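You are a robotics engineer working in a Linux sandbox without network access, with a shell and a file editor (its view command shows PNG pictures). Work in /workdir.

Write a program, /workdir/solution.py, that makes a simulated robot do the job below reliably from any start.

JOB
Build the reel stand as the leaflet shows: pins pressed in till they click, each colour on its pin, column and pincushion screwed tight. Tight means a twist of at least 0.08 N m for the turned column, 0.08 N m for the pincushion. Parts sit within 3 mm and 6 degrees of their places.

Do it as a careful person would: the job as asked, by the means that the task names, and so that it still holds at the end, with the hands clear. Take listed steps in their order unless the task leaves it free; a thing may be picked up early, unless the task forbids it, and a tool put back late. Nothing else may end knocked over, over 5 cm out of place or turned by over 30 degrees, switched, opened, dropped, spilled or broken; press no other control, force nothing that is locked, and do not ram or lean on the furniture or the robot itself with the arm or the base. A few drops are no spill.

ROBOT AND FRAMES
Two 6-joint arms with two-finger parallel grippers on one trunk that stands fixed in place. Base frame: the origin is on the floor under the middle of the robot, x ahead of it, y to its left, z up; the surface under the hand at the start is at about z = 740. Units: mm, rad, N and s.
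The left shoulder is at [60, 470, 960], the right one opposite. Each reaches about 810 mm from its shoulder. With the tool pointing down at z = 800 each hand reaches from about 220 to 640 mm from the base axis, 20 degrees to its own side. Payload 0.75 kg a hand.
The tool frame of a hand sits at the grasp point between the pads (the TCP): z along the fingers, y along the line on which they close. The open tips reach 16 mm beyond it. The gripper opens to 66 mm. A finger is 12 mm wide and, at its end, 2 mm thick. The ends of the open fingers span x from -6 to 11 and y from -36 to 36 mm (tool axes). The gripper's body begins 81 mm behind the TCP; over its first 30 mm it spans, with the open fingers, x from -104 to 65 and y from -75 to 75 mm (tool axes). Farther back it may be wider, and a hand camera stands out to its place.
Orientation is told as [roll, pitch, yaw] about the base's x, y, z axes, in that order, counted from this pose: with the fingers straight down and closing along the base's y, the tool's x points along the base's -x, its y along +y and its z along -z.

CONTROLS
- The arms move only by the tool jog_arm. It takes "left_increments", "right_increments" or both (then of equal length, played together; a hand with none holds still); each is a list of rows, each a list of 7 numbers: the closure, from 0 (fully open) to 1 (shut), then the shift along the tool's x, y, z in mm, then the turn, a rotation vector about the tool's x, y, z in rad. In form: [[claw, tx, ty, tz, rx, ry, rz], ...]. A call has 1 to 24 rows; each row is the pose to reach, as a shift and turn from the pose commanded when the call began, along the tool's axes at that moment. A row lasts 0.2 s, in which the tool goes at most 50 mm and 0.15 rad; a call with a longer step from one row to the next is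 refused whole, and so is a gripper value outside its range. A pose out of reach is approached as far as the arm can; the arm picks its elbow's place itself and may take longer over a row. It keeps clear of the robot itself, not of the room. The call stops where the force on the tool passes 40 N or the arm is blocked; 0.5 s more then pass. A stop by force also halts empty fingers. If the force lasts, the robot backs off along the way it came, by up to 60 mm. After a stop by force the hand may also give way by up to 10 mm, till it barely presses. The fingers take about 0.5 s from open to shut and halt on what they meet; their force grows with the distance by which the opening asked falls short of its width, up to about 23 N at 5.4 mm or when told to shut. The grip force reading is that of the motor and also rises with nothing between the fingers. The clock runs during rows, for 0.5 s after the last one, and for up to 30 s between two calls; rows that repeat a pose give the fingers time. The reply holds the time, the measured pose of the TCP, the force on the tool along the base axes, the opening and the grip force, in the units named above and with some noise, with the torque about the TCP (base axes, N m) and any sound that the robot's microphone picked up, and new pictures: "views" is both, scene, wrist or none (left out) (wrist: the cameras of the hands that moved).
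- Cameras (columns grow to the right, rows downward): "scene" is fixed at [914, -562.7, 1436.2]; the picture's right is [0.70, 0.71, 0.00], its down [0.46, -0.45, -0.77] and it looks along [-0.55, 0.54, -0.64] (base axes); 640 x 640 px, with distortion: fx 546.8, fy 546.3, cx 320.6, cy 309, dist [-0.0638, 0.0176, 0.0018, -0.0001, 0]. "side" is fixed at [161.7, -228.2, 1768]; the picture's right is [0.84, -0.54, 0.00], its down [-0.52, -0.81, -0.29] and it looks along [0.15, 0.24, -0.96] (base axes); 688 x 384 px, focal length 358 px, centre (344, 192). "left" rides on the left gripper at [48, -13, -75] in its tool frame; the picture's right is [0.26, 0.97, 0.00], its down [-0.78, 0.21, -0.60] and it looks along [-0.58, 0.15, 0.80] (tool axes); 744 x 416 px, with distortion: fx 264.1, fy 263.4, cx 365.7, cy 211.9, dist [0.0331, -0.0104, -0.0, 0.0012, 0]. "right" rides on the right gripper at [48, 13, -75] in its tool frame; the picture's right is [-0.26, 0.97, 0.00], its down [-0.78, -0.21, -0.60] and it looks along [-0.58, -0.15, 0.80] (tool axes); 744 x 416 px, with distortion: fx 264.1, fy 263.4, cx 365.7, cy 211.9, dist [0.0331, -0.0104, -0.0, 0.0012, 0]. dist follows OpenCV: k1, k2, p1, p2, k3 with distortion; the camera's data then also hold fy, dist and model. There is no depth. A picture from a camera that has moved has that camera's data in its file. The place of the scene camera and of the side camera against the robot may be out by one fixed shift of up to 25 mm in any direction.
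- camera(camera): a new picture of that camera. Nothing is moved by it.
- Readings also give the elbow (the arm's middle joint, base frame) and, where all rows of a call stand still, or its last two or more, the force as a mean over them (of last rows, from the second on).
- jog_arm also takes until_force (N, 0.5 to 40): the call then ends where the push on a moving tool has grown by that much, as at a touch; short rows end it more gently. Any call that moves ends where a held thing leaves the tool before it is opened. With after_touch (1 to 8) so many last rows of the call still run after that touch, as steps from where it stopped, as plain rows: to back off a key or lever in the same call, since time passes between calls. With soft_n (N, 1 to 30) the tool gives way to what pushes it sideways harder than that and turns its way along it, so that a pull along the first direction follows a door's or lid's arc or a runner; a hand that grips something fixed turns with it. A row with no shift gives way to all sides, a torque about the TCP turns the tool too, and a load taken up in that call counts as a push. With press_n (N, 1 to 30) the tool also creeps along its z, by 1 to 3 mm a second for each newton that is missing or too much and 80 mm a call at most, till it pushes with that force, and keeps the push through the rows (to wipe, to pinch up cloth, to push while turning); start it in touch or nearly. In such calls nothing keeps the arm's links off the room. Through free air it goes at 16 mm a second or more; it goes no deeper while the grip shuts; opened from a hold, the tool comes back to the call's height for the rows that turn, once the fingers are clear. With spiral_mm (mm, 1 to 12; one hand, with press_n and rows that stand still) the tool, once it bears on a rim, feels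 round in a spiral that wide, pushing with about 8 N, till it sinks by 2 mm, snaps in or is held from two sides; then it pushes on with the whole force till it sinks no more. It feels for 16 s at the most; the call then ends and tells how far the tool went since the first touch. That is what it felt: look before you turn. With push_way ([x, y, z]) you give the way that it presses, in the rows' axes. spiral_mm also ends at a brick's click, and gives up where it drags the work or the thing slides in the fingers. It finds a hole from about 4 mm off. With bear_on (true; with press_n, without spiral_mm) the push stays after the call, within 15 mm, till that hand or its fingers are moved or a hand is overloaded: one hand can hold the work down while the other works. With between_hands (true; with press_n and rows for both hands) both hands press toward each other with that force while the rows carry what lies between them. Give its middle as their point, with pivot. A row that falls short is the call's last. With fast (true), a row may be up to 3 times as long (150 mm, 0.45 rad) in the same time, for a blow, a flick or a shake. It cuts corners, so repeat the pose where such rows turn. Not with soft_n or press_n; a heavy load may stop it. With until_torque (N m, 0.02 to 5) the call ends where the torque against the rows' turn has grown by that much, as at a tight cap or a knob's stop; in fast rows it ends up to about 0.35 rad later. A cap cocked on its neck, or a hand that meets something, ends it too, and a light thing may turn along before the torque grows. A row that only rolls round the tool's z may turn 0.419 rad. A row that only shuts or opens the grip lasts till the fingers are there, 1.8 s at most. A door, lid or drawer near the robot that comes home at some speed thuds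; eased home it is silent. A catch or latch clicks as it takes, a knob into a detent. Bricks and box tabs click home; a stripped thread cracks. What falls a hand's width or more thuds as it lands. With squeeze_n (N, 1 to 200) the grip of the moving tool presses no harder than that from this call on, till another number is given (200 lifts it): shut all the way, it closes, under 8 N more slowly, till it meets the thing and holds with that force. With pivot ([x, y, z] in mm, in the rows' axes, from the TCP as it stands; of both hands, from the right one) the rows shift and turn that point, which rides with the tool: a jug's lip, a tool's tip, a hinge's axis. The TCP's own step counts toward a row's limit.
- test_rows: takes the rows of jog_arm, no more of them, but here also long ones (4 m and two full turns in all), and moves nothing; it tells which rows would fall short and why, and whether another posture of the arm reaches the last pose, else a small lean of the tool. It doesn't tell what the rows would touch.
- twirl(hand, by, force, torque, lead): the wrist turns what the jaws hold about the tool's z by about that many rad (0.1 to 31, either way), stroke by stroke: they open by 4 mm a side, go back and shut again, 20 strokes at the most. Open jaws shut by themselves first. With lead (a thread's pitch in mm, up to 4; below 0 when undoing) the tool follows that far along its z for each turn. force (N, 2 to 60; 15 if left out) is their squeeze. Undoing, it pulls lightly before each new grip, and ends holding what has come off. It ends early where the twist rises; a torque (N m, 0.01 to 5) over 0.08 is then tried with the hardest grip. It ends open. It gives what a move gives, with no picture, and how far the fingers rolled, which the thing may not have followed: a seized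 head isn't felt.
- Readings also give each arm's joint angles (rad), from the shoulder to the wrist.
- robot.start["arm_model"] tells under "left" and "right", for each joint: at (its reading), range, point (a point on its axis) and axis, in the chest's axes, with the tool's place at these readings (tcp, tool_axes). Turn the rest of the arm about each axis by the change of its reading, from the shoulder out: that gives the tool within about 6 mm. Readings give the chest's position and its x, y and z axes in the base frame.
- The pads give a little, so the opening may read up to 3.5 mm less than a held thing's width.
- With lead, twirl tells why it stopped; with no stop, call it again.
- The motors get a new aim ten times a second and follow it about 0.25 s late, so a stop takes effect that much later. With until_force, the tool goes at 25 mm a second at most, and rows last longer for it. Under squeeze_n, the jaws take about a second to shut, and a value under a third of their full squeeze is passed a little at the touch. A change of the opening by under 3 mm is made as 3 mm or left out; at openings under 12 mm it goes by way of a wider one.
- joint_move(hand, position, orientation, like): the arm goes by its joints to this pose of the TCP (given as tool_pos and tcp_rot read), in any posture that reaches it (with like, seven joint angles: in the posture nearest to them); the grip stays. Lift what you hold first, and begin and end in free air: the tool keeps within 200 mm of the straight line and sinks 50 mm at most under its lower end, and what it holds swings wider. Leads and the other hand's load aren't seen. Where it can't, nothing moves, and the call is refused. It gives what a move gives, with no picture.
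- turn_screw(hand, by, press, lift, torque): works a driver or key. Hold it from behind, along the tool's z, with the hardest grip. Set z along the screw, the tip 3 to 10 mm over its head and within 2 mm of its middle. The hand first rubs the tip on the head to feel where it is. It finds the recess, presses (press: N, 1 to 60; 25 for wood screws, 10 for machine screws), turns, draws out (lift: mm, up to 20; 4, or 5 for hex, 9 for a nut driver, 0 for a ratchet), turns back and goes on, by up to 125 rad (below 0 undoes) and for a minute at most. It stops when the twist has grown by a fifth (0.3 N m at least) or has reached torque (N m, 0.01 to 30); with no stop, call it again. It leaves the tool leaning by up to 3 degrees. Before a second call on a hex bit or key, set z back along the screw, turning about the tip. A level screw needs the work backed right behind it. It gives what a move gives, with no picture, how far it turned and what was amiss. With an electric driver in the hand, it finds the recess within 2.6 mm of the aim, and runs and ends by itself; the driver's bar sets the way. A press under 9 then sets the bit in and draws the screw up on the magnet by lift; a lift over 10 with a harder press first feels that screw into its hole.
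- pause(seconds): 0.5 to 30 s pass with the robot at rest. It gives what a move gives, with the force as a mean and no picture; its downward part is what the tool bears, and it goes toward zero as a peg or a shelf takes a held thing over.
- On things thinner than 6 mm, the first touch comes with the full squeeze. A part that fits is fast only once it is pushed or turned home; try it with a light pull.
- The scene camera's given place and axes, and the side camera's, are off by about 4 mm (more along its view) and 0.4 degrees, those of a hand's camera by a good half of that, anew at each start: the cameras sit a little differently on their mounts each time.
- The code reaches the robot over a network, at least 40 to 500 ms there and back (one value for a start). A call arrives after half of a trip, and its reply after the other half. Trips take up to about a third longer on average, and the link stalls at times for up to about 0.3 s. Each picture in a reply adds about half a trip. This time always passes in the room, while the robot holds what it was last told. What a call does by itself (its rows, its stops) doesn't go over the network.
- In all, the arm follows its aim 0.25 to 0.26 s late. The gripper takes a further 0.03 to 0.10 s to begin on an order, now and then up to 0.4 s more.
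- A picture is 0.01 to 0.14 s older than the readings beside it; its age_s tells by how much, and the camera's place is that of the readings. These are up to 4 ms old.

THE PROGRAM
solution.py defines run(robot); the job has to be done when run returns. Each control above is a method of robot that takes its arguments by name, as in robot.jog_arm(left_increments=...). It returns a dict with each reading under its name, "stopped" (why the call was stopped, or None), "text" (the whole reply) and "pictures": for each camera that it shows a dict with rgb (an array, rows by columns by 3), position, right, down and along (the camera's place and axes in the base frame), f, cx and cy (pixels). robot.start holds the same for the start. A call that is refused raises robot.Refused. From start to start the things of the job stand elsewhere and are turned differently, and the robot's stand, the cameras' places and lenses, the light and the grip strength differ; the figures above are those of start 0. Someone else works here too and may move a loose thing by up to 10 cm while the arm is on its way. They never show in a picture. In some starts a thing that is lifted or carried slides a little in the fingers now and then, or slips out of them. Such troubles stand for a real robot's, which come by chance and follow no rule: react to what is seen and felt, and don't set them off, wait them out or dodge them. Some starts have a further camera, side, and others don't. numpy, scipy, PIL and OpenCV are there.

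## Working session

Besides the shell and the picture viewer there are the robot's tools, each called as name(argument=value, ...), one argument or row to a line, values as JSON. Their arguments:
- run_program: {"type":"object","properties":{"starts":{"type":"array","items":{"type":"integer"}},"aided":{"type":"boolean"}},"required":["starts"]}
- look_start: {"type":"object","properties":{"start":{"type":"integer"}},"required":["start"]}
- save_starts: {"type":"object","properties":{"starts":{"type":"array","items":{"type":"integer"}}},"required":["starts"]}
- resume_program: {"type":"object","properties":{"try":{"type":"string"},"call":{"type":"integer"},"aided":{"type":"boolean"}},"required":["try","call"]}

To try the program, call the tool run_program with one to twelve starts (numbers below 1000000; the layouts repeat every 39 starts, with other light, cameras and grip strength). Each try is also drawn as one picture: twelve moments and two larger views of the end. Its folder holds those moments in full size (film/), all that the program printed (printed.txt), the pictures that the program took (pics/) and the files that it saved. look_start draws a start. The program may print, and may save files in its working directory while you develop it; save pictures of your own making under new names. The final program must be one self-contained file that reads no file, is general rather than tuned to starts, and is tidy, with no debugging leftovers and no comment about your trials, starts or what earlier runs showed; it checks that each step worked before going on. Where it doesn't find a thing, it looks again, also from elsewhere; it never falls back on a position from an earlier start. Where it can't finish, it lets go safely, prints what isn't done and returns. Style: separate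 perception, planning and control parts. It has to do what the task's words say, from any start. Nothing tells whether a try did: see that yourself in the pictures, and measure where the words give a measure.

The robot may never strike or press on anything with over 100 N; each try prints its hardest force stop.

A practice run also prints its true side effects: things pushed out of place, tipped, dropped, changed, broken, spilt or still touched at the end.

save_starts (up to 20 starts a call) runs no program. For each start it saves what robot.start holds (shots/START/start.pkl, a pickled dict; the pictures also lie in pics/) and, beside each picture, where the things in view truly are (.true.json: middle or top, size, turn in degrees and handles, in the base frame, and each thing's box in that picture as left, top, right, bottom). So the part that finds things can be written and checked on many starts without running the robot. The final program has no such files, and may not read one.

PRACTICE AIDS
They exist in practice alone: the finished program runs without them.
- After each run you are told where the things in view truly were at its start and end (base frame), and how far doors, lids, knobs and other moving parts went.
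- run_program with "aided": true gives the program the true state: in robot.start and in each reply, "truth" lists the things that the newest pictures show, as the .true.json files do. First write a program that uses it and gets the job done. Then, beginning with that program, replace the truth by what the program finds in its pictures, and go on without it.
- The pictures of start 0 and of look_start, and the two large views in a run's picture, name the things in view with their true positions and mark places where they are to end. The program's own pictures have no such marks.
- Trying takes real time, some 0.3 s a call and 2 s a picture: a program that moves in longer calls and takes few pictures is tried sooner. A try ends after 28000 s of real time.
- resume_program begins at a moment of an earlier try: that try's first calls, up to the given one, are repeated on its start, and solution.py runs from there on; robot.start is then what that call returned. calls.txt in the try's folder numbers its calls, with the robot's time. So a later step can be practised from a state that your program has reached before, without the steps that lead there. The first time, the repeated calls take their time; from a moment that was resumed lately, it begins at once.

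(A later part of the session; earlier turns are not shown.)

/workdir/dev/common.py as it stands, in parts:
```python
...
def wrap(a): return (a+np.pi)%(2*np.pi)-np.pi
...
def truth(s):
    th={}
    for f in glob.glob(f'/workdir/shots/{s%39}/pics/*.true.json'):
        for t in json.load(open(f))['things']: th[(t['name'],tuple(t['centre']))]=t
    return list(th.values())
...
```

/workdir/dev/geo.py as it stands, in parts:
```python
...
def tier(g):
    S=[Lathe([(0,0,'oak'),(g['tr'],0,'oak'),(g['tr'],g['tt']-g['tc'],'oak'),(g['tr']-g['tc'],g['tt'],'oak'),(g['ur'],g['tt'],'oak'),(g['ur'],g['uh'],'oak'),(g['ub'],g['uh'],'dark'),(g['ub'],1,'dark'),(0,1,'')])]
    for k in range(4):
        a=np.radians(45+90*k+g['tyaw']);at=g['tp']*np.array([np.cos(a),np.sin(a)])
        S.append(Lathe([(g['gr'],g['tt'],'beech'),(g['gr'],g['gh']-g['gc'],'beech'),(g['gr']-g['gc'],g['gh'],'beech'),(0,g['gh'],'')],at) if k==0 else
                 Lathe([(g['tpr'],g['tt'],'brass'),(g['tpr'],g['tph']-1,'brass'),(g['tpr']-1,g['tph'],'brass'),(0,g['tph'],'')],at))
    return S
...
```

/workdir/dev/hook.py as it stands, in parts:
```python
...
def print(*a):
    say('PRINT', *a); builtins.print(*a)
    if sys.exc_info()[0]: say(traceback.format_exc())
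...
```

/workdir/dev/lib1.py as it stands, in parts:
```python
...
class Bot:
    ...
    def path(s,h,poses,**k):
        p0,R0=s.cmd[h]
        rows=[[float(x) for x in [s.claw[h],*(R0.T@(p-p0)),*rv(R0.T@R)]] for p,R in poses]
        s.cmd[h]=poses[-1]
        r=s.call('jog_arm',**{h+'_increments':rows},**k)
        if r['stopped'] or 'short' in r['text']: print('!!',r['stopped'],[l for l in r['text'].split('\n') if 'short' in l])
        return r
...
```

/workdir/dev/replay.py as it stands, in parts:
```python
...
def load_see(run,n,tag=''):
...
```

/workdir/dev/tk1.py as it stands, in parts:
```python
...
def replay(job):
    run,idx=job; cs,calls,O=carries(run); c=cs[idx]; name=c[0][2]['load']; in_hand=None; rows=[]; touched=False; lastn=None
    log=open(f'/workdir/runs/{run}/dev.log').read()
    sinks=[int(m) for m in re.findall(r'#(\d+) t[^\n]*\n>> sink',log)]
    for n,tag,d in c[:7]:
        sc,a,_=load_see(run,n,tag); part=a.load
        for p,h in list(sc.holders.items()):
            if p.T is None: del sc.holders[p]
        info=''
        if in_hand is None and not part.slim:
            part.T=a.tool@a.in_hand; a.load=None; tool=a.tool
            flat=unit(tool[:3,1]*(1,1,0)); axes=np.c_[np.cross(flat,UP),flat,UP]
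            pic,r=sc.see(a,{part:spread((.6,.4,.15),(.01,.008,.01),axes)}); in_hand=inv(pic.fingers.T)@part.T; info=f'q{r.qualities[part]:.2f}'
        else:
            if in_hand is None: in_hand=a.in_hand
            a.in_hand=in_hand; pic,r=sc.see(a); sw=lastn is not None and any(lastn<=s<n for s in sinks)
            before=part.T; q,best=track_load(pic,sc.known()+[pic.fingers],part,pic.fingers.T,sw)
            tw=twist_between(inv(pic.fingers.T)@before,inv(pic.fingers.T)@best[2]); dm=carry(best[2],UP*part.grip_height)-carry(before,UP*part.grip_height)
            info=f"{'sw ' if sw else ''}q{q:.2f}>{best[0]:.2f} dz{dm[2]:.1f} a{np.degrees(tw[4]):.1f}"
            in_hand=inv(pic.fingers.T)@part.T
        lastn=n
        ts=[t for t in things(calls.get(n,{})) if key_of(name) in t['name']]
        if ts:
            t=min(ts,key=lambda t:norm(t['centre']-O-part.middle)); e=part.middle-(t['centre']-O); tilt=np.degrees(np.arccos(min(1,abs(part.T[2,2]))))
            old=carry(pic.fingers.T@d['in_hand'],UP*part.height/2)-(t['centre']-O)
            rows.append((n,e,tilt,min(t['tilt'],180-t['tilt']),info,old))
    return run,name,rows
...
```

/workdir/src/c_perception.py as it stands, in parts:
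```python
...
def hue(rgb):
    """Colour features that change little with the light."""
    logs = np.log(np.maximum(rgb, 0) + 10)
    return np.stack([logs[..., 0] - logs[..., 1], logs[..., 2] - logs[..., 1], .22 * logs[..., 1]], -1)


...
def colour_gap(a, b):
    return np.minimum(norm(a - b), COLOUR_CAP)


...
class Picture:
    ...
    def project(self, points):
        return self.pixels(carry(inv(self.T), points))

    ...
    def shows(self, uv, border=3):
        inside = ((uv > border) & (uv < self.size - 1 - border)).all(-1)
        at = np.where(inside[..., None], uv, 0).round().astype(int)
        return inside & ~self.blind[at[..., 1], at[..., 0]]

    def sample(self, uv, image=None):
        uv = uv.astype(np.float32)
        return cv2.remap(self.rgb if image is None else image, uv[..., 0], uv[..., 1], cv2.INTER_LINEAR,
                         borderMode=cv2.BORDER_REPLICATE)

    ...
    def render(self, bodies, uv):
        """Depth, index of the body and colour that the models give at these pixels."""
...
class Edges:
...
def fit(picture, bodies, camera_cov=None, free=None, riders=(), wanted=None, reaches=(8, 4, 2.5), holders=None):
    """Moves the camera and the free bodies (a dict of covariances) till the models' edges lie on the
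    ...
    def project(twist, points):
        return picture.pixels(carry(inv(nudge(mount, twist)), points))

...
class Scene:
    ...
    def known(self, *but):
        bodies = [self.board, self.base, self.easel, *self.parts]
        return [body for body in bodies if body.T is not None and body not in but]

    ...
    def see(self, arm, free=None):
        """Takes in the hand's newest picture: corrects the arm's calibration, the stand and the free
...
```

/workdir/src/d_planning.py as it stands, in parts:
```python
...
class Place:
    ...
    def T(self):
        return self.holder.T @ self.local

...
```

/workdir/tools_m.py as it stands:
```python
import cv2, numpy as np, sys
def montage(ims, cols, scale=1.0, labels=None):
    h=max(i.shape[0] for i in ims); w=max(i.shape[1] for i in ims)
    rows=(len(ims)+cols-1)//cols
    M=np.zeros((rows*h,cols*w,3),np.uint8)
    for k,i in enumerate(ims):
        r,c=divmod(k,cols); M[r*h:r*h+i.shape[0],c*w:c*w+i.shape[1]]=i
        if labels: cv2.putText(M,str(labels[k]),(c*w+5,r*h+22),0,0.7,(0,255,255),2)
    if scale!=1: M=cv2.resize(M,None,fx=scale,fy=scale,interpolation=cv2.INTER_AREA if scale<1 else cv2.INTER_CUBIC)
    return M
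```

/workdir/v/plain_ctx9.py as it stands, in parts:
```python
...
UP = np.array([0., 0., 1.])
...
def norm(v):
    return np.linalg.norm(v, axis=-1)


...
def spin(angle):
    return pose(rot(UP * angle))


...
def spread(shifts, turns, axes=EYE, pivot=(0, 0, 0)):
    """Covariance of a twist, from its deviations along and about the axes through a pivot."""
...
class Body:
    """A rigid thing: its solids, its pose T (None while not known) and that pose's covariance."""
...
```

```bash
cd /workdir; sed -n 420,750p src/c_perception.py
```

```text
    """How much better the picture is explained with the part than without: in pixels, and as a share
    of the most that could be expected. The part may first slide by up to slack mm to where that is
    most. None where it is mostly out of sight."""
    uv, scale = picture.project(carry(part.T, part.skin)), norm(part.middle - picture.eye) / picture.f
    if picture.shows(uv).mean() < .35:
        return None
    step = max(1., np.ptp(uv, axis=0).max() / 40)
    n, rim = int(slack / scale / step), 5
    uv = picture.grid(step, uv.min(0) - (n + rim) * step, uv.max(0) + (n + rim + 1) * step)
    (_, who, with_part), (_, behind, without) = picture.render(others + [part], uv), picture.render(others, uv)
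    shown, seen, without = picture.shows(uv), hue(picture.sample(uv)), hue(without)
    covered, middle = np.uint8(who == len(others)), np.pad(np.ones(np.subtract(who.shape, 2 * n), bool), n)
    inside = np.nonzero(covered & middle)
    around = np.nonzero((cv2.dilate(covered, np.ones((9, 9))) > cv2.dilate(covered, np.ones((5, 5)))) & middle)
    if shown[inside].sum() < 12:
        return None
    offsets = np.unique(np.linspace(-n, n, 13).round().astype(int))
    slides, with_part = np.array(list(itertools.product(offsets, offsets))), hue(with_part[inside])
    k = inside[0] + slides[:, 1:], inside[1] + slides[:, :1]
    unexplained = np.where(behind < 0, COLOUR_CAP / 2, colour_gap(seen, without))
    gains = ((unexplained[k] - colour_gap(seen[k], with_part)) * shown[k]).sum(1)
    best = gains.argmax()
    ray = picture.rays(picture.project(part.middle) + slides[best] * step)
    if n and ray[2] < -.3:
        part.T = shift(*(picture.eye + ray * (part.middle - picture.eye)[2] / ray[2] - part.middle)) @ part.T
    most = (np.maximum(colour_gap(without[k][best], with_part), .08) * shown[k][best]).sum()
    k = around[0] + slides[best, 1], around[1] + slides[best, 0]
    spilt = (colour_gap(seen[k], np.median(with_part, axis=0)) < unexplained[k] - .05) & shown[k]
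    alone = np.clip(1.6 - 2.2 * spilt.sum() / max(shown[k].sum(), 1), 0, 1)
    return alone * gains[best] * step ** 2 / COLOUR_CAP, alone * gains[best] / max(most, 1.)


def colour_match(part, picture, others):
    """At every other pixel: the models' depth, and how much more it looks like the part than like them."""
    seen, (depth, behind, known) = hue(picture.rgb[::2, ::2]), picture.render(others, picture.grid(2))
    lathe, known = part.solids[0], np.float32(hue(known))
    areas = norm(lathe.steps) * (lathe.profile[:-1, 0] + lathe.profile[1:, 0]) * (1.2 + lathe.normals[:, 1])
    paint = hue(.9 * np.array(max(lathe.colours, key=lambda colour: areas[(lathe.colours == colour).all(1)].sum())))
    unexplained = np.where(behind < 0, COLOUR_CAP / 2, colour_gap(seen, known))
    if part.shiny:
        paint = known * (.35, .35, 0) + np.maximum(seen, known) * (0, 0, 1)
        unexplained *= 2 * (norm(cv2.morphologyEx(known, cv2.MORPH_GRADIENT, np.ones((3, 3)))) < .1) * (behind == 0)
    match = np.clip(unexplained - (1 + part.shiny) * colour_gap(seen, paint), 0, COLOUR_CAP)
    return np.float32(np.minimum(depth, 1e4)), np.float32(match)


def colour_spots(part, pictures, others, count):
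    """The places on the table that stand out by the part's main colour, as (score, spot), the best first.
    A shiny part stands out only by what looks upward."""
    standing = [part.height - 1] if part.shiny else np.array([.25, .5, .75]) * min(part.height, 80)
    layers = [standing] + ([[part.radius + 2]] if part.can_lie else [])
    radius = 6. if part.shiny else max(part.radius, 5)
    floor = plane(np.arange(-270, 260, 2), np.arange(-600, 600, 2), 0)
    floor[..., 2] = floor_at(floor)
    x, y = np.mgrid[-45:46, -45:46] * 2
    ring = np.abs(np.hypot(x, y) - 1.3 * radius - 16) < 5
    rings = [ring & (a * x + b * y > np.abs(b * x + a * y)) for a, b in ((1, 0), (-1, 0), (0, 1), (0, -1))]
    kernels = [np.hypot(x, y) < .85 * radius] + (rings if part.shiny else [ring])
    disc, *rings = (np.float32(kernel / kernel.sum()) for kernel in kernels)
    total, weights = np.zeros((2, len(layers)) + floor.shape[:2])
    for picture in pictures:
        depth, match = colour_match(part, picture, others)
        for i, heights in enumerate(layers):
            gain = shown = 0
            for height in heights:
                uv, far = picture.project(floor + UP * height), norm(floor + UP * height - picture.eye)
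                free = picture.shows(uv) & (picture.sample(uv).max(2) > 30) & (picture.sample(uv / 2, depth) > far - 15)
                share = np.float32(free) / len(heights)
                gain, shown = gain + picture.sample(uv / 2, match) * share / COLOUR_CAP, shown + share
            weight = cv2.filter2D(shown, -1, disc) ** 2 * picture.f / far
            around = np.max([cv2.filter2D(gain, -1, ring) for ring in rings], axis=0)
            total[i] += weight * (cv2.filter2D(gain, -1, disc) - 2 * around)
            weights[i] += weight
    off_mat = np.maximum(np.maximum(MAT_X[0] - floor[..., 0], floor[..., 0] - MAT_X[1]), abs(floor[..., 1]) - MAT_Y[1])
    score, spots = (total / (weights + .6)).max(0) * np.interp(off_mat, (35, 70), (1, .5)), []
    for other in others:
        if isinstance(other, Part):
            score[norm((floor - other.middle)[..., :2]) < other.radius + radius] = 0
    while len(spots) < count and score.max() > .04:
        spots.append((score.max(), floor.reshape(-1, 3)[score.argmax()] * (1, 1, 0)))
        score[norm((floor - spots[-1][1])[..., :2]) < radius + 15] = 0
    return spots


def resting_poses(part, spot):
    """The ways in which the part could rest with its middle over spot, as (pose, covariance)."""
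    floor, half = float(floor_at(spot)), UP * part.height / 2
    edges = [(spot[0] - MAT_X[0], (-1, 0, 0)), (MAT_X[1] - spot[0], (1, 0, 0)),
             (spot[1] - MAT_Y[0], (0, -1, 0)), (MAT_Y[1] - spot[1], (0, 1, 0))]
    inside, outward = min(edges)
    near_edge = abs(inside) < part.radius + 10
    stands = [(EYE, level, spread((5, 5, .3), (.004, .004, .3))) for level in
              ((0., -MAT_THICKNESS) if near_edge else (floor,))]
    if near_edge:
        lean = np.arctan(1.3 * MAT_THICKNESS / (2 * part.radius))
        stands.append((rot(np.cross(UP, outward) * lean), part.radius * np.sin(lean) - MAT_THICKNESS,
                       spread((5, 5, 1.5), (.1, .1, .3), pivot=half)))
    for R, level, cov in stands:
        yield pose(R, spot * (1, 1, 0) - R @ half * (1, 1, 0) + UP * level), cov
    if part.can_lie:
        for yaw in np.arange(0, np.pi if part.two_way else 2 * np.pi, np.pi / 8):
            R = rot(UP * yaw) @ rot((0, np.pi / 2, 0))
            cov = spread((5, 5, .4), (.01, .04, .25), rot(UP * yaw), R @ half)
            yield pose(R, spot * (1, 1, 0) - R @ half + UP * (floor + part.radius)), cov


def misfit(part):
    """How far the part is from resting on the mat or the table, in mm."""
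    skin = carry(part.T, part.skin)
    sunk, afloat = (floor_at(skin, -2) - skin[:, 2]).max(), (skin[:, 2] - floor_at(skin, 2)).min()
    overhanging = part.T[2, 2] > .998 and part.T[2, 3] > floor_at(part.middle, 2) + 3
    return max(sunk, afloat, 6. * overhanging)


def best_turn(picture, part, others):
    """A keyed part's pose, turned about its axis to where the picture shows its pegs."""
    bare, scores = Body(part.name, part.solids[:1], part.T), 0
    turns = np.array([part.T @ spin(angle) for angle in np.radians(np.arange(0, 360, 2))])
    for peg in part.solids[1:]:
        axis = peg.at + np.outer(np.linspace(peg.profile[0, 1] + 3, peg.profile[-1, 1] - 1, 8), UP)
        points = axis @ turns[:, :3, :3].transpose(0, 2, 1) + turns[:, None, :3, 3]
        uv = picture.project(points)
        depth, _, behind = picture.render(others + [bare], uv)
        seen, shown = hue(picture.sample(uv)), picture.shows(uv) & (depth > norm(points - picture.eye) - 2)
        scores += ((colour_gap(seen, hue(behind)) - colour_gap(seen, hue(.85 * peg.colours[0]))) * shown).sum(1)
    return turns[scores.argmax()]


def settle(part, picture, others, spot, witnesses=()):
    """The resting pose near spot that explains the picture best, and further pictures too, as
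    (share, pose, covariance)."""
    near = [body for body in others if not isinstance(body, Part) or norm(body.middle - spot) < 160]

    def fitted(picture, T, cov, reaches):
        part.T = T
        return fit(picture, near + [part], free={part: cov}, wanted=[part], reaches=reaches).qualities[part], part.T

    def refined(T, cov):
        if part.keyed:
            fitted(picture, T, cov, (12, 6))
            T = best_turn(picture, part, near)
        quality, T = fitted(picture, T, cov, (6, 4, 2.5))
        pixels, share = likeness(picture, near, part) or (0, 0)
        odds = np.exp(-(misfit(part) / 6) ** 2) * (1 if T[2, 2] > .7 else .8)
        votes = [quality, quality] + [fitted(other, T, spread(2, .03), (3,))[0] for other in witnesses]
        return odds * max(pixels, 0) ** .5 * (.1 + np.mean(votes)), (share + quality) / 2, T, cov

    ranked = []
    for part.T, cov in resting_poses(part, spot):
        seen = likeness(picture, near, part, 14)
        if seen:
            ranked.append((seen[0] + 1e6 * (part.T[2, 2] > .7), part.T, cov))
    results = [refined(T, cov) for _, T, cov in sorted(ranked, key=lambda entry: -entry[0])[:7]]
    if part.shiny:
        results += [refined(part.flipped(T), cov) for _, _, T, cov in results if T[2, 2] < .7]
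    return max(results, key=lambda result: result[0])[1:] if results else (0., None, None)


def brass_share(picture, pin, others):
    """How much of a pin's length in sight looks like brass, which mirrors anything but blue; else None."""
    points = carry(pin.T, np.outer(np.linspace(.3, .95, 14) * pin.height, UP))
    shown = picture.open_to(points, others)
    return (hue(picture.sample(picture.project(points)[None])[0])[shown, 1] < -.35).mean() if shown.sum() > 3 else None


def support(picture, part, others):
    """How well the picture's colours bear a part out at its pose, up to 1; None if it is out of sight."""
    if part.slim:
        share = brass_share(picture, part, others)
        return share and .8 * share
    T = part.T
    seen = picture.open_to(carry(T, part.skin[::5]), others).mean() > .6 and likeness(picture, others, part, 7)
    part.T = T
    return np.clip(seen[1], -.3, .8) if seen else None


def agreement(part, pictures, others):
    """How well the pictures that show its place bear the part out there, as a mean share."""
    total, weights = 0., .3
    for picture in pictures:
        share, weight = support(picture, part, others), np.sqrt(picture.f / norm(part.middle - picture.eye))
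        if share is not None:
            total, weights = total + weight * share, weights + weight
    return total / weights


def clearest(pictures, part, spot, others):
    """The picture that shows a part at this spot best, and up to two more that show it well."""
    around = spot + np.array([(a, b, c) for a in (-1, 1) for b in (-1, 1) for c in (0, 1)]) * part.radius
    clarity = {p: p.open_to(around, others).mean() ** 3 * p.f / norm(spot - p.eye) for p in pictures}
    ranked = sorted(pictures, key=clarity.get, reverse=True)
    return ranked[:1] + [picture for picture in ranked[1:3] if clarity[picture] > .3]


def search(part, pictures, others, count=3):
    """Looks for a loose part anywhere in the pictures; gives the share and the pose at the best place."""
    best = (0., None)
    for score, spot in colour_spots(part, pictures, others, count):
        picture, *witnesses = clearest(pictures, part, spot, others)
        share, part.T, _ = settle(part, picture, others, spot, witnesses)
        if part.T is not None:
            share = (share + agreement(part, pictures, others) + 2 * score) / 4
            best = max(best, (share, part.T), key=lambda result: result[0])
        if best[0] > .36:
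            break
    return best


def refit(picture, bodies, part, guesses, margin):
    """Moves the part to the best of the guesses, given as (pose, covariance), if that fits the picture's
    edges better than its present pose by the margin; tells whether it did."""
    def trial(T, cov, reaches):
        part.T = T
        result = fit(picture, bodies, free={part: cov}, wanted=[part], reaches=reaches)
        return result.qualities[part], result.counts[part], part.T

    start = part.T
    quality, count, _ = trial(start, spread((.1, .1, .3), .003), (2.5,))
    trials = [trial(T, cov, (4, 2.5)) for T, cov in guesses]
    best, T = max(((q * min(1, n / (.6 * count + 1)), T) for q, n, T in trials), key=lambda result: result[0])
    part.T = T if best > quality + margin else start
    return best > quality + margin


def track_load(picture, bodies, load, swayed):
    """Moves a held part to where the picture shows it, if that is clearly elsewhere: it may have slid
    down in the fingers or, once it has touched something, swayed between the pads."""
    pad, across = carry(picture.fingers.T, PAD), picture.fingers.T[:3, 1]
    down = unit(across * across[2] - UP)
    axes = np.c_[np.cross(across, down), across, down]

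    def guess(slide, angle, sway):
        T = shift(*pad + slide * down) @ pose(rot(across * angle)) @ shift(*-pad) @ load.T
        return T, spread((.1, .1, 1.5), (.003, sway, .003), axes, pad - T[:3, 3])

    guesses = [guess(slide, 0, .003) for slide in np.arange(-3, load.height - load.grip_height + 12, 3)]
    if swayed:
        guesses += [guess(slide, angle, .04) for slide in (-3, 0) for angle in np.linspace(-.24, .24, 7)]
    refit(picture, bodies + [picture.fingers], load, guesses, .18 if swayed else .12)


def is_perched(picture, bodies, part, entry):
    """Whether a part that should be on its seat is clearly higher up; if so, it is moved there."""
    seat, play = part.T, spread((.5, .5, 1.2), (.08, .08, .01), pivot=UP * part.height / 2)
    refit(picture, bodies, part, [(shift(z=height) @ seat, play) for height in np.arange(6, entry + 3, 3)], .2)
    if (part.T - seat)[2, 3] < 5.5:
        part.T = seat
    return part.T is not seat


def find_lean(picture, bodies, pin):
    """Moves a pin that is loose in its hole to where it leans, if it clearly does."""
    leans = [pose(rot((.06 * np.cos(a), .06 * np.sin(a), 0))) for a in np.arange(8) * np.pi / 4]
    refit(picture, bodies, pin, [(pin.T @ lean, spread((.05, .05, .3), .015)) for lean in leans], .2)


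class Scene:
    """All that is known of the things on the table. holders tells what each built-in part sits on."""
    BASE_PLAY = spread((.7, .7, .05), (.0005, .0005, .006))
    TIER_PLAY = spread((.25, .25, .1), (.002, .002, .02))

    def __init__(self):
        self.board, self.base, self.easel = make_board(), make_base(), make_easel()
        self.pins = [make_pin(f'pin {k + 1}') for k in range(len(HOLDERS))]
        self.reels = {colour: make_reel(colour) for colour in (*LARGE_REELS, *SMALL_REELS)}
        self.column, self.tier, self.thimble, self.cushion = make_column(), make_tier(), make_thimble(), make_cushion()
        self.parts = [*self.pins, self.tier, self.cushion, self.column, *self.reels.values(), self.thimble]
        self.holders = {}

    def known(self, *but):
        bodies = [self.board, self.base, self.easel, *self.parts]
        return [body for body in bodies if body.T is not None and body not in but]

    @property
    def tier_turn(self):
        """How far the tier is turned from the base."""
        local = inv(self.base.T) @ self.tier.T
        return np.arctan2(local[1, 0], local[0, 0])

    @property
    def turntable(self):
        """The tier and all that it carries."""
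        return [self.tier] + [part for part, holder in self.holders.items() if holder is self.tier]

    def turn_tier(self, angle):
        """Notes that the tier sits on the column at this turn."""
        motion = self.base.T @ shift(z=TIER_SEAT) @ spin(angle) @ inv(self.tier.T)
        for body in self.turntable:
            body.T = motion @ body.T

    def find_turn(self, picture):
        """The tier turns at a touch: tries it at other turns too, and keeps one that fits clearly better."""
        start, trials = self.tier_turn, []
        for change in (0, -.11, .11, -.22, .22):
            self.turn_tier(start + change)
            result = fit(picture, self.known() + [picture.fingers], free={self.tier: spread(.1, (.001, .001, .05))},
                         wanted=self.turntable, reaches=(6, 3), holders=self.holders)
            score = (result.quality - .35) * sum(result.counts.values())
            trials.append((score - 15, self.tier_turn) if change else (score, start))
        self.turn_tier(max(trials)[1])

    def see(self, arm, free=None):
        """Takes in the hand's newest picture: corrects the arm's calibration, the stand and the free
        parts (a dict of covariances). Gives the picture and the fit."""
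        picture, calibration = Picture(arm.reply['pictures'][arm.name]), arm.calibration
        picture.T, cov = calibration.predict(arm.q)
        riders = [make_fingers(arm.opening + (1.2 if arm.claw == 1 else 0), arm.tool)]
        if arm.load:
            arm.load.T = arm.tool @ arm.in_hand
            riders.append(arm.load)
        picture.hide(*riders)
        free = {self.base: self.BASE_PLAY, **(free or {})}
        if self.tier in self.holders:
            self.turn_tier(self.tier_turn)
            free.setdefault(self.tier, self.TIER_PLAY)
        landmarks = [self.board, *free, *(part for part in self.holders if part not in (self.thimble, self.cushion))]
        doubt = np.sqrt(np.trace(cov[3:, 3:]))
        if doubt > .035:
            orient(picture, [self.board, self.base], cov, min(2 * doubt, .2))
        picture.balance(self.known())
        result = fit(picture, self.known() + riders[:1], cov, free, riders, landmarks, holders=self.holders)
        if result.quality > .3:
            calibration.correct(arm.q, picture.T, result.camera_cov)
        for body in free:
            body.cov = result.covs[body]
        picture.fingers = riders[0]
        if self.tier in self.holders and result.counts[self.tier] > 10:
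            self.find_turn(picture)
        return picture, result
```

```bash
cd /workdir; dev/show.sh 021_start216 '========== turn of the bare' '========== orange reel' | head -70; cat dev/replay.py; grep -n "def tier\|HUB\|PEG" src/b_models.py
```

```text
========== turn of the bare tier t923 cpu113
#311 t928 travel r err[-1.9 0.4 -1.5] F[0 1 0] open36.5
#311 see r q0.75 n460 tool[0.1 -0.3 0.2] base[-0.3 -0.4] | tier5.0 w 5/-85
#312 t932 approach r err[-0.2 1.2 2.2] F[0 1 2] open36.5
#312 see r q0.57 n379 tool[-0.1 0.1 -0.2] base[-0.4 -0.5] | tier5.2 w 5/-85
#313 see r q0.56 n355 tool[0 -0.1 0.1] base[-0.4 -0.3] | tier7.3 w 7/-80
#314 t937 square_tier r err[0.3 -0.9 0.4] F[-2 -1 -1] open19.5
#316 t942 withdraw r err[-0.8 -1.4 -3.5] F[1 0 -2] open36.5
#316 see r q0.73 n392 tool[0.1 0.2 0] base[-0.3 -0.4] | tier3.3 w 3/-87
#317 t945 travel r err[-1.2 0.5 -0.7] F[-1 -1 0] open36.5
#317 see r q0.75 n443 tool[0 -0.1 0.1] base[-0.3 -0.4] | tier3.6 w 3/-87
#318 t948 approach r err[-0.1 0.9 1.4] F[0 0 1] open36.5
#318 see r q0.57 n375 tool[-0.1 0.1 -0.1] base[-0.5 -0.5] | tier3.9 w 3/-87
#319 see r q0.55 n348 tool[0 0 -0.1] base[-0.4 -0.3] | tier5.9 w 5/-80
#320 t954 square_tier r err[-0.4 -0.8 0.3] F[-2 -2 -2] open19.5
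#322 t958 withdraw r err[-0.3 -1.5 -3.2] F[1 0 -3] open36.5
#322 see r q0.70 n384 tool[0 0 0.1] base[-0.4 -0.3] | tier4.1 w 4/-86
#323 t962 travel r err[-0.4 1.3 -1.] F[1 2 -2] open36.5
#323 see r q0.73 n437 tool[0.2 -0.1 -0.1] base[-0.3 -0.4] | tier4.5 w 4/-86
#324 t965 approach r err[0.1 1.4 1.3] F[0 0 1] open36.5
#324 see r q0.58 n382 tool[-0.2 0.1 0] base[-0.5 -0.5] | tier4.8 w 4/-86
#325 see r q0.56 n352 tool[0.1 -0.1 -0.1] base[-0.5 -0.3] | tier6.7 w 6/-80
#326 t971 square_tier r err[-0.7 -0.8 0.1] F[-1 -1 -2] open19.5
#328 t975 withdraw r err[-1.4 -1.6 -3.5] F[1 1 -2] open36.5
#328 see r q0.72 n392 tool[0 -0.1 0.4] base[-0.4 -0.3] | tier3.6 w 3/-86
#329 t979 travel r err[-0.3 1.3 0.8] F[0 1 -1] open36.5
#329 see r q0.73 n432 tool[0.1 0 -0.1] base[-0.4 -0.4] | tier3.9 w 4/-86
#330 t983 approach r err[-0.2 0.9 0.9] F[0 0 1] open36.5
#330 see r q0.59 n377 tool[-0.1 0 -0.3] base[-0.6 -0.5] | tier4.1 w 4/-86
#331 see r q0.55 n350 tool[0 0 0.3] base[-0.4 -0.3] | tier6.6 w 6/-80
#332 t988 square_tier r err[-0.1 -0.4 1.4] F[-2 -3 0] open19.5
#334 t992 withdraw r err[-1.3 -2. -3.] F[0 0 -2] open36.5
#334 see r q0.71 n387 tool[0.1 0 0] base[-0.3 -0.3] | tier3.6 w 3/-86
PRINT turn of the bare tier: the upper tier does not stay at its turn
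========== turn of the bare tier t992 cpu125
#336 t998 retreat r err[-1.3 -1.3 -3.9] F[0 0 -1] open36.5
#338 t1004 travel r err[-1.2 -0.1 -1.2] F[-2 0 0] open36.5
#338 see r q0.84 n615 tool[-0.5 0.1 -0.2] base[-0.4 -0.3] | tier3.8 w 4/-86
#339 t1007 approach r err[0 0.3 1.1] F[-1 0 1] open36.5
#339 see r q0.79 n538 tool[-0.1 0 0] base[-0.5 -0.4] | tier3.6 w 3/-86
#340 see r q0.72 n506 tool[0.1 0.1 0.2] base[-0.5 -0.4] | tier13.0 13/-77
#341 t1012 square_tier r err[-0.2 -0.1 0] F[1 2 -2] open19.5
#343 t1017 withdraw r err[-2. -0.8 -4.1] F[0 0 -2] open36.5
#343 see r q0.83 n585 tool[0.1 -0.2 0.1] base[-0.5 -0.2] | tier0.1 -0/-90
========== orange reel t1017 cpu128
exec(open('/workdir/dev/common.py').read())
class Mock(Arm):
    def __init__(s): pass
CALLS={}
def calls_of(run):
    if run not in CALLS: CALLS[run]={c[0]:c[3] for c in stream(f'/workdir/runs/{run}/calls.pkl')}
    return CALLS[run]
PICS={}
def load_see(run,n,tag=''):
    calls=calls_of(run); run=f'/workdir/runs/{run}'
    d=pickle.load(open(f'{run}/see/{n:04d}{tag}.pkl','rb')); sc=Scene()
    by={x.name:x for x in [sc.base,sc.easel]+sc.parts}
    for k,(T,cov) in d['poses'].items(): by[k].T,by[k].cov=T,cov
    sc.holders={by[k]:by[h[0] if isinstance(h,tuple) else h] for k,h in d.get('fitted',{}).items()}; sc.by=by
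    a=Mock(); a.calibration=Calibration.__new__(Calibration); a.calibration.__dict__=d['cal']
    a.q,a.opening,a.name,a.in_hand,a.load=d['q'],d['opening'],d['name'],d['in_hand'],by.get(d['load'])
    a.claw=d.get('claw',1 if a.load else .5)
    if n in calls: a.q=readq(calls[n],a.name); a.truth=calls[n].get('truth')
    if run not in PICS: PICS[run]=[(f,json.load(open(f))['position']) for f in sorted(glob.glob(f'{run}/pics/*.json')) if not f.endswith('true.json')]
    fs=[f for f,p in PICS[run] if f.endswith(a.name+'.json') and np.allclose(p,d['shot']['position'],atol=.06)]
    f=fs[0].replace('.json','.png')
    a.reply=dict(pictures={a.name:dict(d['shot'],rgb=cv2.imread(f)[...,::-1].copy())})
    return sc,a,{by[k]:c for k,c in d['free'].items()}
def sees(run): return sorted({int(os.path.basename(f)[:4]) for f in glob.glob(f'/workdir/runs/{run}/see/*.pkl')})
def overlay(picture,bodies,z=2,box=None,gain=1.3,dots=True,**k):
    im=cv2.resize(np.clip(picture.rgb*gain,0,255).astype(np.uint8)[...,::-1],None,fx=z,fy=z,interpolation=cv2.INTER_CUBIC)
    if dots:
        for u,v in Edges(picture,bodies,**k).uv: cv2.circle(im,(int((z*u+(z-1)/2)*16),int((z*v+(z-1)/2)*16)),14,(0,255,0),-1,cv2.LINE_AA,4)
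    return im if box is None else im[max(box[1],0)*z:box[3]*z,max(box[0],0)*z:box[2]*z]
def rendered(picture,bodies,z,box,gain=1.3):
    uv=picture.grid(1/z,box[:2],box[2:]); return np.clip(picture.render(bodies,uv)[2][...,::-1]*gain,0,255).astype(np.uint8)
167:SHOULDER_OF_COLUMN, TIER_TOP, PEG_CIRCLE, HUB_TOP = 76.1, 4.7, 36.8, 37.6
168:BRASS_PEG_TOP, WOODEN_PEG_TOP = 25.3, 17.1
184:    return np.array(corner) * PEG_CIRCLE / np.sqrt(2)
245:            (10.9, HUB_TOP, 'oak'), (3.45, HUB_TOP, 'dark'), (3.45, 1, 'dark'), (0, 1)]
246:    brass = [(2.3, TIER_TOP, 'brass'), (2.3, BRASS_PEG_TOP - 1, 'brass'), (1.3, BRASS_PEG_TOP, 'brass'),
247:             (0, BRASS_PEG_TOP)]
248:    wooden = [(5.8, TIER_TOP, 'beech'), (5.8, WOODEN_PEG_TOP - .7, 'beech'), (5.1, WOODEN_PEG_TOP, 'beech'),
249:              (0, WOODEN_PEG_TOP)]
```

```bash
cd /workdir; for s in 199 216 233 200 212 221 202 203 215 207 198; do echo "## $s"; awk '/========== check of the whole/{on=1} on{print} on&&/========== (taking|thimble)/{exit}' runs/021_start$s/dev.log | grep -E "^support|see " | awk '/see/{printf "%s ", $1} /support/{printf "%s:%s ", substr($2,1,3), $NF}'; echo; done; cat dev/v2.py; cat dev/common.py
```

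```text
## 199
#592 #593 #595 blu:None blu:0.61 blu:None gre:None gre:None gre:0.62 yel:0.53 yel:0.6 yel:0.64 red:0.38 red:None red:0.51 ora:0.54 ora:0.48 ora:None pur:0.5 pur:0.54 pur:0.47 pin:0.4 pin:0.47 pin:0.51 thi:None thi:0.32 thi:0.19 
## 216
#487 #488 #490 blu:None blu:None blu:0.47 gre:None gre:0.56 gre:0.44 yel:0.53 yel:None yel:0.46 red:0.33 red:0.41 red:None ora:0.49 ora:None ora:0.4 pur:0.51 pur:0.39 pur:0.39 pin:0.41 pin:0.5 pin:None thi:None thi:0.52 thi:0.38 
## 233
#564 #565 #566 blu:None blu:0.6 blu:None gre:None gre:None gre:None yel:0.51 yel:0.58 yel:0.63 red:0.38 red:None red:0.38 ora:0.48 ora:0.5 ora:None pur:0.48 pur:0.55 pur:0.53 pin:0.41 pin:0.42 pin:0.49 thi:None thi:0.29 thi:0.09 
## 200
#614 #615 #617 blu:None blu:0.6 blu:None gre:None gre:None gre:0.57 yel:0.51 yel:0.54 yel:0.6 red:0.33 red:None red:0.45 ora:0.46 ora:0.38 ora:None pur:0.47 pur:0.48 pur:0.55 pin:0.36 pin:None pin:0.51 thi:None thi:0.08 thi:0.07 
## 212
#620 #621 #623 blu:None blu:None blu:0.45 gre:None gre:0.6 gre:0.45 yel:0.55 yel:None yel:0.47 red:0.35 red:0.41 red:None ora:0.52 ora:None ora:0.36 pur:0.51 pur:0.37 pur:0.4 pin:0.37 pin:0.49 pin:None thi:None thi:0.56 thi:0.34 
## 221
#594 #595 #597 blu:None blu:0.62 blu:None gre:None gre:None gre:0.54 yel:0.51 yel:0.6 yel:0.58 red:0.36 red:None red:0.48 ora:0.52 ora:0.45 ora:None pur:0.47 pur:0.51 pur:0.5 pin:0.39 pin:0.46 pin:0.52 thi:None thi:0.26 thi:0.21 
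## 202
#528 #529 #531 blu:None blu:0.59 blu:None gre:None gre:None gre:0.61 yel:0.53 yel:0.54 yel:0.52 red:0.37 red:None red:0.42 ora:0.51 ora:0.4 ora:None pur:0.49 pur:0.48 pur:0.53 pin:0.37 pin:None pin:0.5 thi:None thi:0.14 thi:0.12 
## 203
#506 #507 #508 blu:None blu:None blu:None gre:None gre:None gre:0.5 yel:0.58 yel:0.6 yel:None red:0.4 red:0.37 red:0.35 ora:None ora:0.56 ora:0.43 pur:0.45 pur:0.58 pur:None pin:0.45 pin:0.42 pin:0.41 thi:0.53 thi:0.2 thi:0.48 
## 215
#538 #539 #541 blu:None blu:None blu:0.52 gre:None gre:0.55 gre:None yel:0.55 yel:None yel:0.5 red:0.34 red:0.38 red:None ora:0.46 ora:None ora:0.38 pur:0.46 pur:0.36 pur:0.4 pin:0.36 pin:0.44 pin:None thi:None thi:0.57 thi:0.31 
## 207
#549 #550 #552 blu:0.29 blu:0.61 blu:None gre:None gre:None gre:0.6 yel:0.58 yel:0.57 yel:0.64 red:0.44 red:None red:0.51 ora:0.47 ora:0.46 ora:None pur:0.49 pur:0.49 pur:0.48 pin:0.47 pin:None pin:0.51 thi:None thi:0.15 thi:0.07 
## 198
#576 #577 #579 blu:None blu:0.6 blu:None gre:None gre:None gre:0.6 yel:0.51 yel:0.57 yel:None red:0.36 red:None red:0.45 ora:0.51 ora:0.47 ora:None pur:0.47 pur:0.47 pur:0.55 pin:0.37 pin:None pin:0.52 thi:None thi:0.14 thi:0.13 
exec(open('/workdir/dev/replay.py').read())
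# v2.py RUN:CALL:part:half[:dz] ... -> picture | overlay | rendering
rows=[]
for a in sys.argv[1:]:
    f=a.split(':'); run,n,name,half=f[0],int(f[1]),f[2].replace('_',' '),int(f[3])
    sc,arm,free=load_see(run,n); p,r=sc.see(arm,free); part=sc.by[name]
    at=part.middle if len(f)<5 else carry(part.T,UP*float(f[4]))
    u,v=p.project(at).astype(int); u=int(np.clip(u,half,744-half)); v=int(np.clip(v,half,416-half)); b=(u-half,v-half,u+half,v+half); z=int(np.ceil(210/half))
    rows.append(np.hstack([cv2.resize(i,(420,420),interpolation=cv2.INTER_AREA) for i in (overlay(p,sc.known(),z,b,1.6,False),overlay(p,sc.known(),z,b,1.6),rendered(p,sc.known(),z,b,1.6))]))
cv2.imwrite('v/a.png',np.vstack(rows))
import os
os.environ['OMP_NUM_THREADS']=os.environ['OPENBLAS_NUM_THREADS']='1'
import sys,pickle,glob,json,time
sys.path.insert(0,'/workdir')
from tools_m import montage
for _f in sorted(glob.glob('/workdir/src/[a-z]_*.py')): exec(compile(open(_f).read(),_f,'exec'))
def angle_between(a,b): return float(np.arctan2(norm(np.cross(a,b)),a@b))
def wrap(a): return (a+np.pi)%(2*np.pi)-np.pi
np.set_printoptions(precision=1,suppress=True,linewidth=170)
def truth(s):
    th={}
    for f in glob.glob(f'/workdir/shots/{s%39}/pics/*.true.json'):
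        for t in json.load(open(f))['things']: th[(t['name'],tuple(t['centre']))]=t
    return list(th.values())
def centre(s):
    b=[t for t in truth(s) if 'board' in t['name']][0]['centre'];return np.array([b[0]+45,b[1],746])
RUNS=[('006_start1',1),('006_start4',4),('006_start8',8),('006_start13',13),('007_start3',3),('007_start5',5),('007_start12',12),('007_start22',22),('007_start29',29),('007_start38',38)]
def stream(path):
    out=[]
    with open(path,'rb') as f:
        while True:
            try: out.append(pickle.load(f))
            except EOFError: return out
def readq(r,h):
    side=1 if h=='right' else -1
    return inverse(pose(Rotation.from_euler('xyz',r[h+'_tcp_rot']).as_matrix()@DOWN,np.array(r[h+'_tool_pos'])-(60,-470*side,960)))
```

```bash
cd /workdir; python dev/v2.py 021_start200:615:thimble:35 021_start200:617:thimble:35 021_start216:488:thimble:35; cp v/a.png v/b.png;  python dev/v2.py 021_start197:325:upper_tier:130 021_start197:326:upper_tier:130
```

```text
(no output)
```

View /workdir/v/b.png

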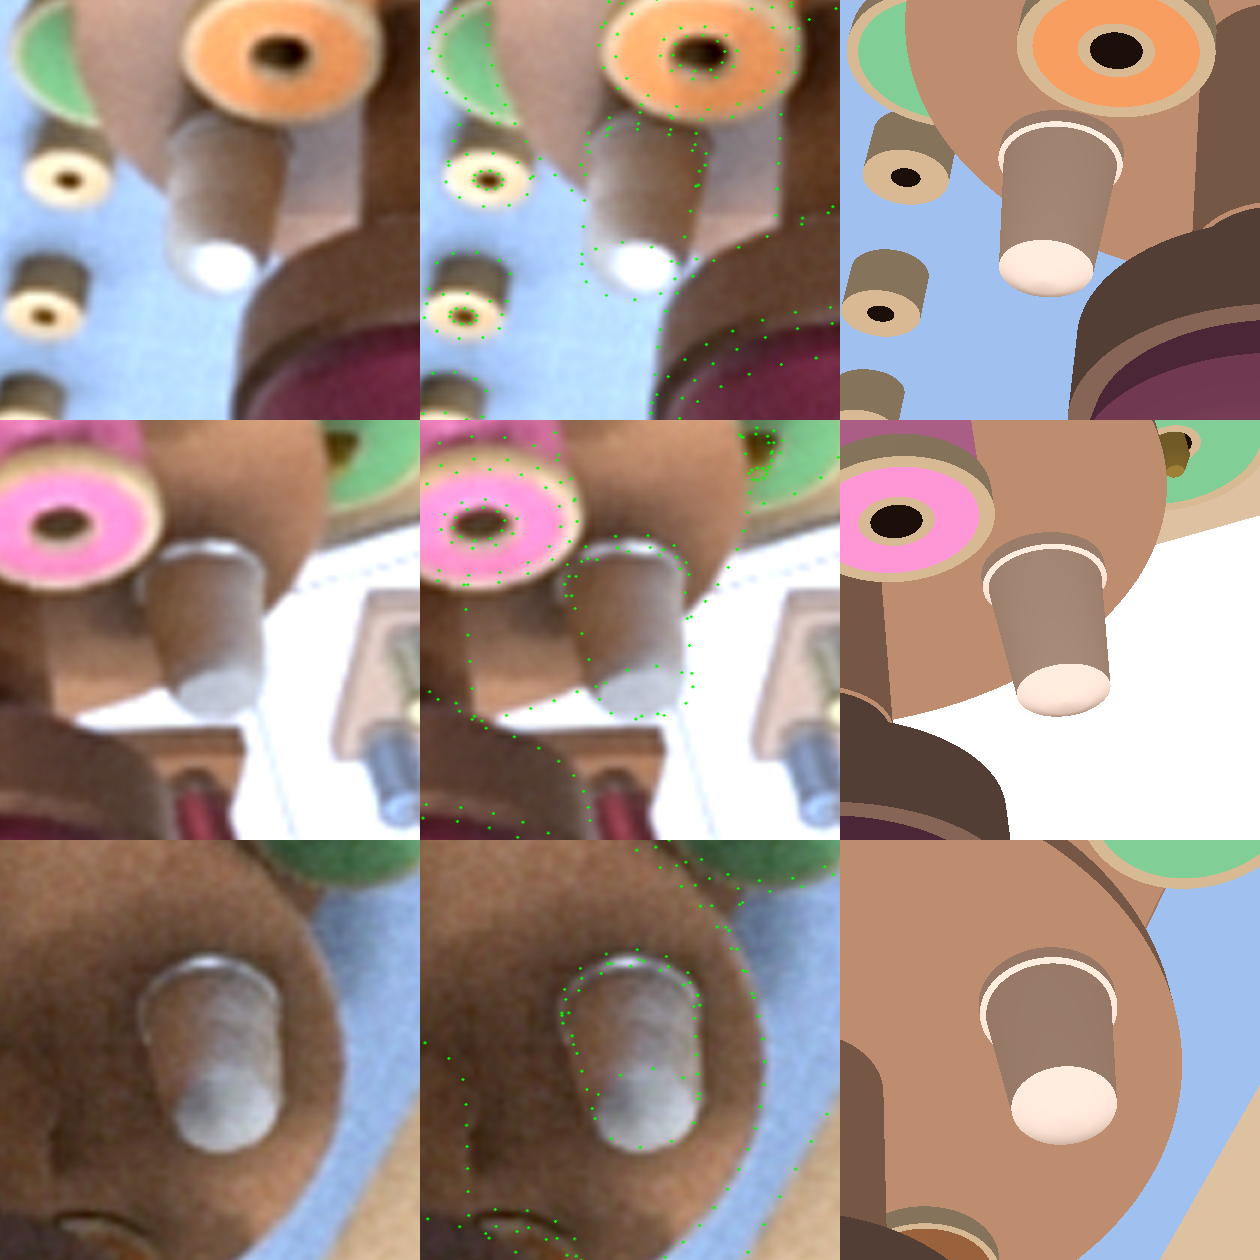

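View /workdir/v/a.png

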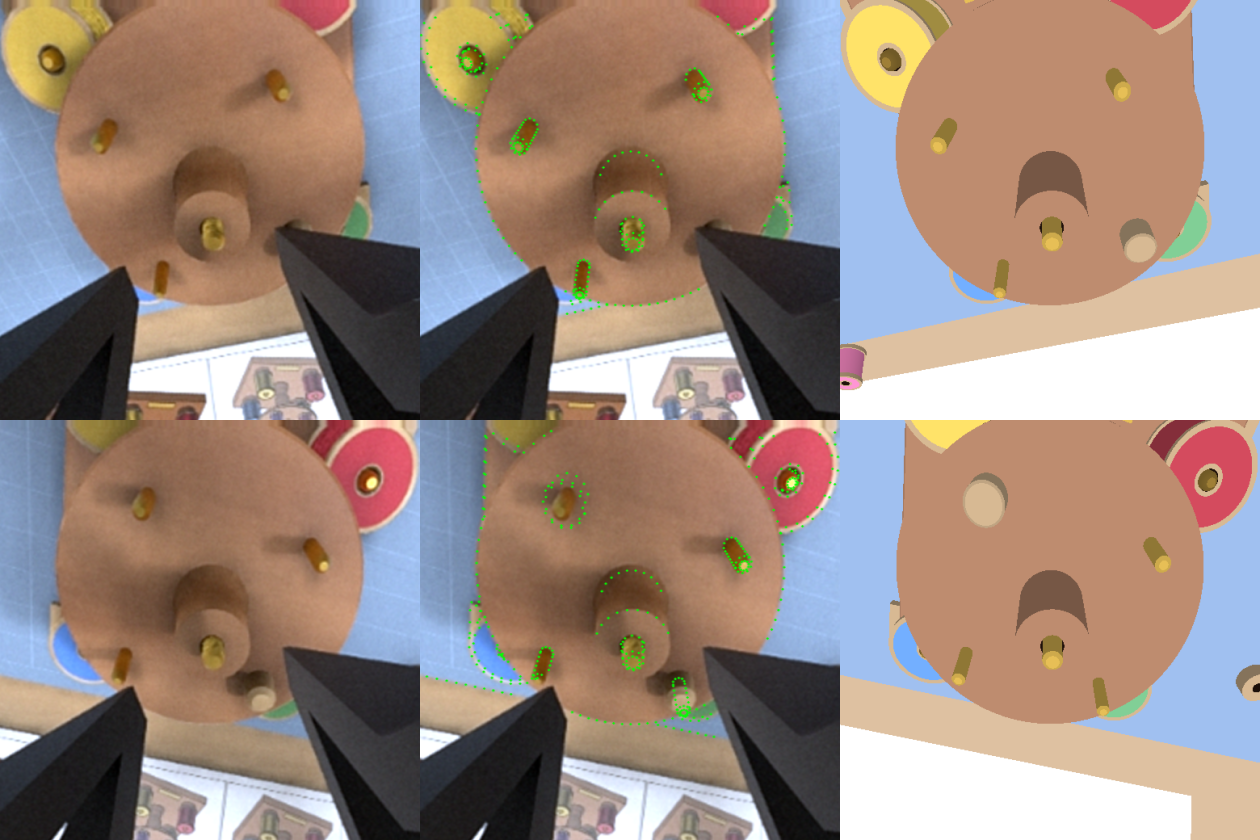

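```bash
cd /workdir; cat > dev/t_quarter.py <<'P'
exec(open('/workdir/dev/replay.py').read())
import re
def edge_scores(p, part, others):
    T0, out = part.T, []
    for k in range(4):
        part.T = T0 @ spin(k*np.pi/2)
        r = fit(p, others+[part], free={part: spread(.1,(.001,.001,.03))}, wanted=[part], reaches=(3,))
        out.append((r.qualities[part]-.35)*r.counts[part])
    part.T = T0
    return np.array(out)
def colour_scores(picture, part, others):
    bare, scores = Body(part.name, part.solids[:1], part.T), 0
    turns = np.array([part.T @ spin(angle) for angle in np.radians(np.arange(0, 360, 90))])
    for peg in part.solids[1:]:
        axis = peg.at + np.outer(np.linspace(peg.profile[0, 1] + 3, peg.profile[-1, 1] - 1, 8), UP)
        points = axis @ turns[:, :3, :3].transpose(0, 2, 1) + turns[:, None, :3, 3]
        uv = picture.project(points)
        depth, _, behind = picture.render(others + [bare], uv)
        seen, shown = hue(picture.sample(uv)), picture.shows(uv) & (depth > norm(points - picture.eye) - 2)
        scores += ((colour_gap(seen, hue(behind)) - colour_gap(seen, hue(.85 * peg.colours[0]))) * shown).sum(1)
    return scores
for run in sys.argv[1:]:
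    log=open(f'/workdir/runs/{run}/dev.log').read()
    i=log.index('========== upper tier'); j=log.index('========== purple reel')
    ns=sorted({int(n) for n in re.findall(r'#(\d+) see', log[i:j])})
    out=[]
    for n in ns:
        tag='b' if os.path.exists(f'/workdir/runs/{run}/see/{n:04d}b.pkl') else ''
        sc,arm,free=load_see(run,n,tag)
        if arm.load is sc.tier or sc.tier.T is None: continue
        p,r=sc.see(arm,free)
        if r.counts[sc.tier]<10: continue
        t=[t for t in arm.truth['things'] if 'tier' in t['name']] if isinstance(arm.truth,dict) else [t for t in arm.truth if 'tier' in t['name']]
        if not t: continue
        yaw=np.arctan2(sc.tier.T[1,0],sc.tier.T[0,0]); k=round(wrap(np.radians(t[0]['yaw']+90)-yaw)/(np.pi/2))
        sc.tier.T=sc.tier.T@spin(k*np.pi/2)
        others=sc.known(sc.tier)+[p.fingers]
        e,c=edge_scores(p,sc.tier,others),colour_scores(p,sc.tier,others)
        out.append(f"{n}{'m' if sc.tier in sc.holders else ''}:{e[0]-e[1:].max():.0f}/{c[0]-c[1:].max():.1f}")
    print(run,' '.join(out),flush=True)
P
(python dev/t_quarter.py 021_start{197,199,216,233,200,212} > /tmp/q1.txt 2>&1 &); python dev/t_quarter.py 021_start{221,202,203,215,207,198} > /tmp/q2.txt 2>&1; sleep 15; cat /tmp/q1.txt /tmp/q2.txt
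```

```text
021_start197 306:14/0.2 307:11/0.2 308:-1/0.0 325m:8/0.3 326m:23/2.2 327m:22/1.9 328m:5/0.2 331m:8/2.1 332m:12/0.2 333m:12/0.0 334m:0/0.0 337m:13/0.1 338m:38/2.6 339m:11/0.3 340m:15/0.1 343m:30/2.0 344m:36/2.4 345m:23/2.2 346m:31/2.5 349m:12/2.0 353m:23/2.3 354m:19/2.3 355m:-2/1.1 358m:32/2.4 359m:35/2.6 360m:28/2.4 361m:30/2.3 364m:39/2.6 371m:2/0.0 372m:2/0.0 379m:4/2.2
021_start199 379:19/2.1 380:12/0.5 381:13/0.5 382:5/-0.6 391:14/2.3 392:3/2.2 393:2/2.2 412m:33/2.8 414m:32/2.0 415m:26/1.4 416m:1/0.0 419m:36/1.8 426m:25/2.0 427m:23/1.9 432m:20/2.0
021_start216 291:32/2.5 292:28/1.4 293:10/0.5 310m:32/2.2 311m:29/2.2 312m:18/1.6 313m:3/0.0 316m:31/2.3 317m:36/2.2 318m:19/1.9 319m:7/0.0 322m:23/2.2 323m:32/2.3 324m:23/1.8 325m:5/0.0 328m:30/2.2 329m:32/2.5 330m:21/1.8 331m:-0/0.0 334m:27/2.3 338m:27/1.9 339m:25/1.5 340m:33/1.4 343m:35/1.8 349m:31/2.3 350m:33/2.5 356m:28/2.2
021_start233 355:31/1.7 356:24/0.9 357:27/1.1 375m:29/2.2 381m:-2/0.0 382m:27/1.5 383m:23/1.7 389m:22/1.7
021_start200 409:33/1.8 410:23/1.4 411:14/1.5 425m:32/1.8 426m:29/1.6 427m:14/1.6 428m:-1/0.0 431m:40/1.9 438m:21/2.3 439m:26/2.3 448m:22/2.3
021_start212 374:31/2.0 375:35/1.9 376:18/1.7 416m:31/2.2 417m:32/2.3 418m:23/1.9 419m:10/1.7 422m:33/2.2 423m:31/2.2 424m:24/1.7 425m:9/1.6 428m:28/2.4 429m:31/2.5 430m:22/1.9 431m:12/1.8 434m:31/2.3 435m:33/2.3 436m:25/1.9 437m:13/1.9 440m:33/2.2 449m:28/2.3 450m:28/2.3 456m:25/2.3
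021_start221 391:42/2.3 392:26/0.8 393:31/0.8 394:9/-0.1 409m:34/1.8 410m:37/2.0 411m:22/0.8 412m:25/1.0 413m:3/0.0 416m:37/2.0 422m:-1/0.0 423m:19/1.7 424m:19/1.8 428m:27/1.6
021_start202 314:15/0.1 315:7/0.0 316:7/0.1 317:1/0.0 334m:12/0.1 342m:41/3.2 343m:18/2.1 351m:-0/0.0
021_start203 301:33/1.9 302:12/0.3 303:13/0.3 304:11/0.0 321m:35/1.2 323m:39/2.7 324m:21/0.6 325m:16/1.5 326m:22/2.2 329m:40/2.7 338m:37/2.9 339m:16/1.3 345m:2/0.0
021_start215 330:34/2.6 331:14/0.3 332:-12/-0.6 360m:43/2.7 361m:41/2.2 362m:30/1.5 363m:30/1.7 366m:39/2.2 367m:-0/0.0 375m:27/2.3 376m:26/2.3 383m:32/2.0
021_start207 328:31/1.7 329:12/1.6 330:17/1.5 331:6/0.1 357m:25/1.8 358m:32/1.9 359m:28/1.8 360m:21/1.4 363m:30/1.8 370m:8/0.0 371m:5/0.3 377m:27/1.8
021_start198 350:44/1.8 351:29/1.4 352:30/1.6 353:5/0.5 369m:23/1.6 370m:34/1.6 371m:15/1.5 372m:0/0.0 375m:28/1.6 376m:35/1.6 377m:17/1.5 378m:-0/0.0 381m:32/1.8 382m:30/1.9 383m:20/1.5 384m:3/0.0 387m:27/1.7 388m:38/1.7 389m:18/1.6 390m:1/-0.0 393m:31/1.7 397m:28/1.7 398m:21/1.4 399m:11/1.2 402m:37/1.8 403m:30/1.8 404m:17/1.2 405m:22/1.0 408m:29/1.6 416m:33/3.3 417m:19/1.8 423m:6/0.0
```

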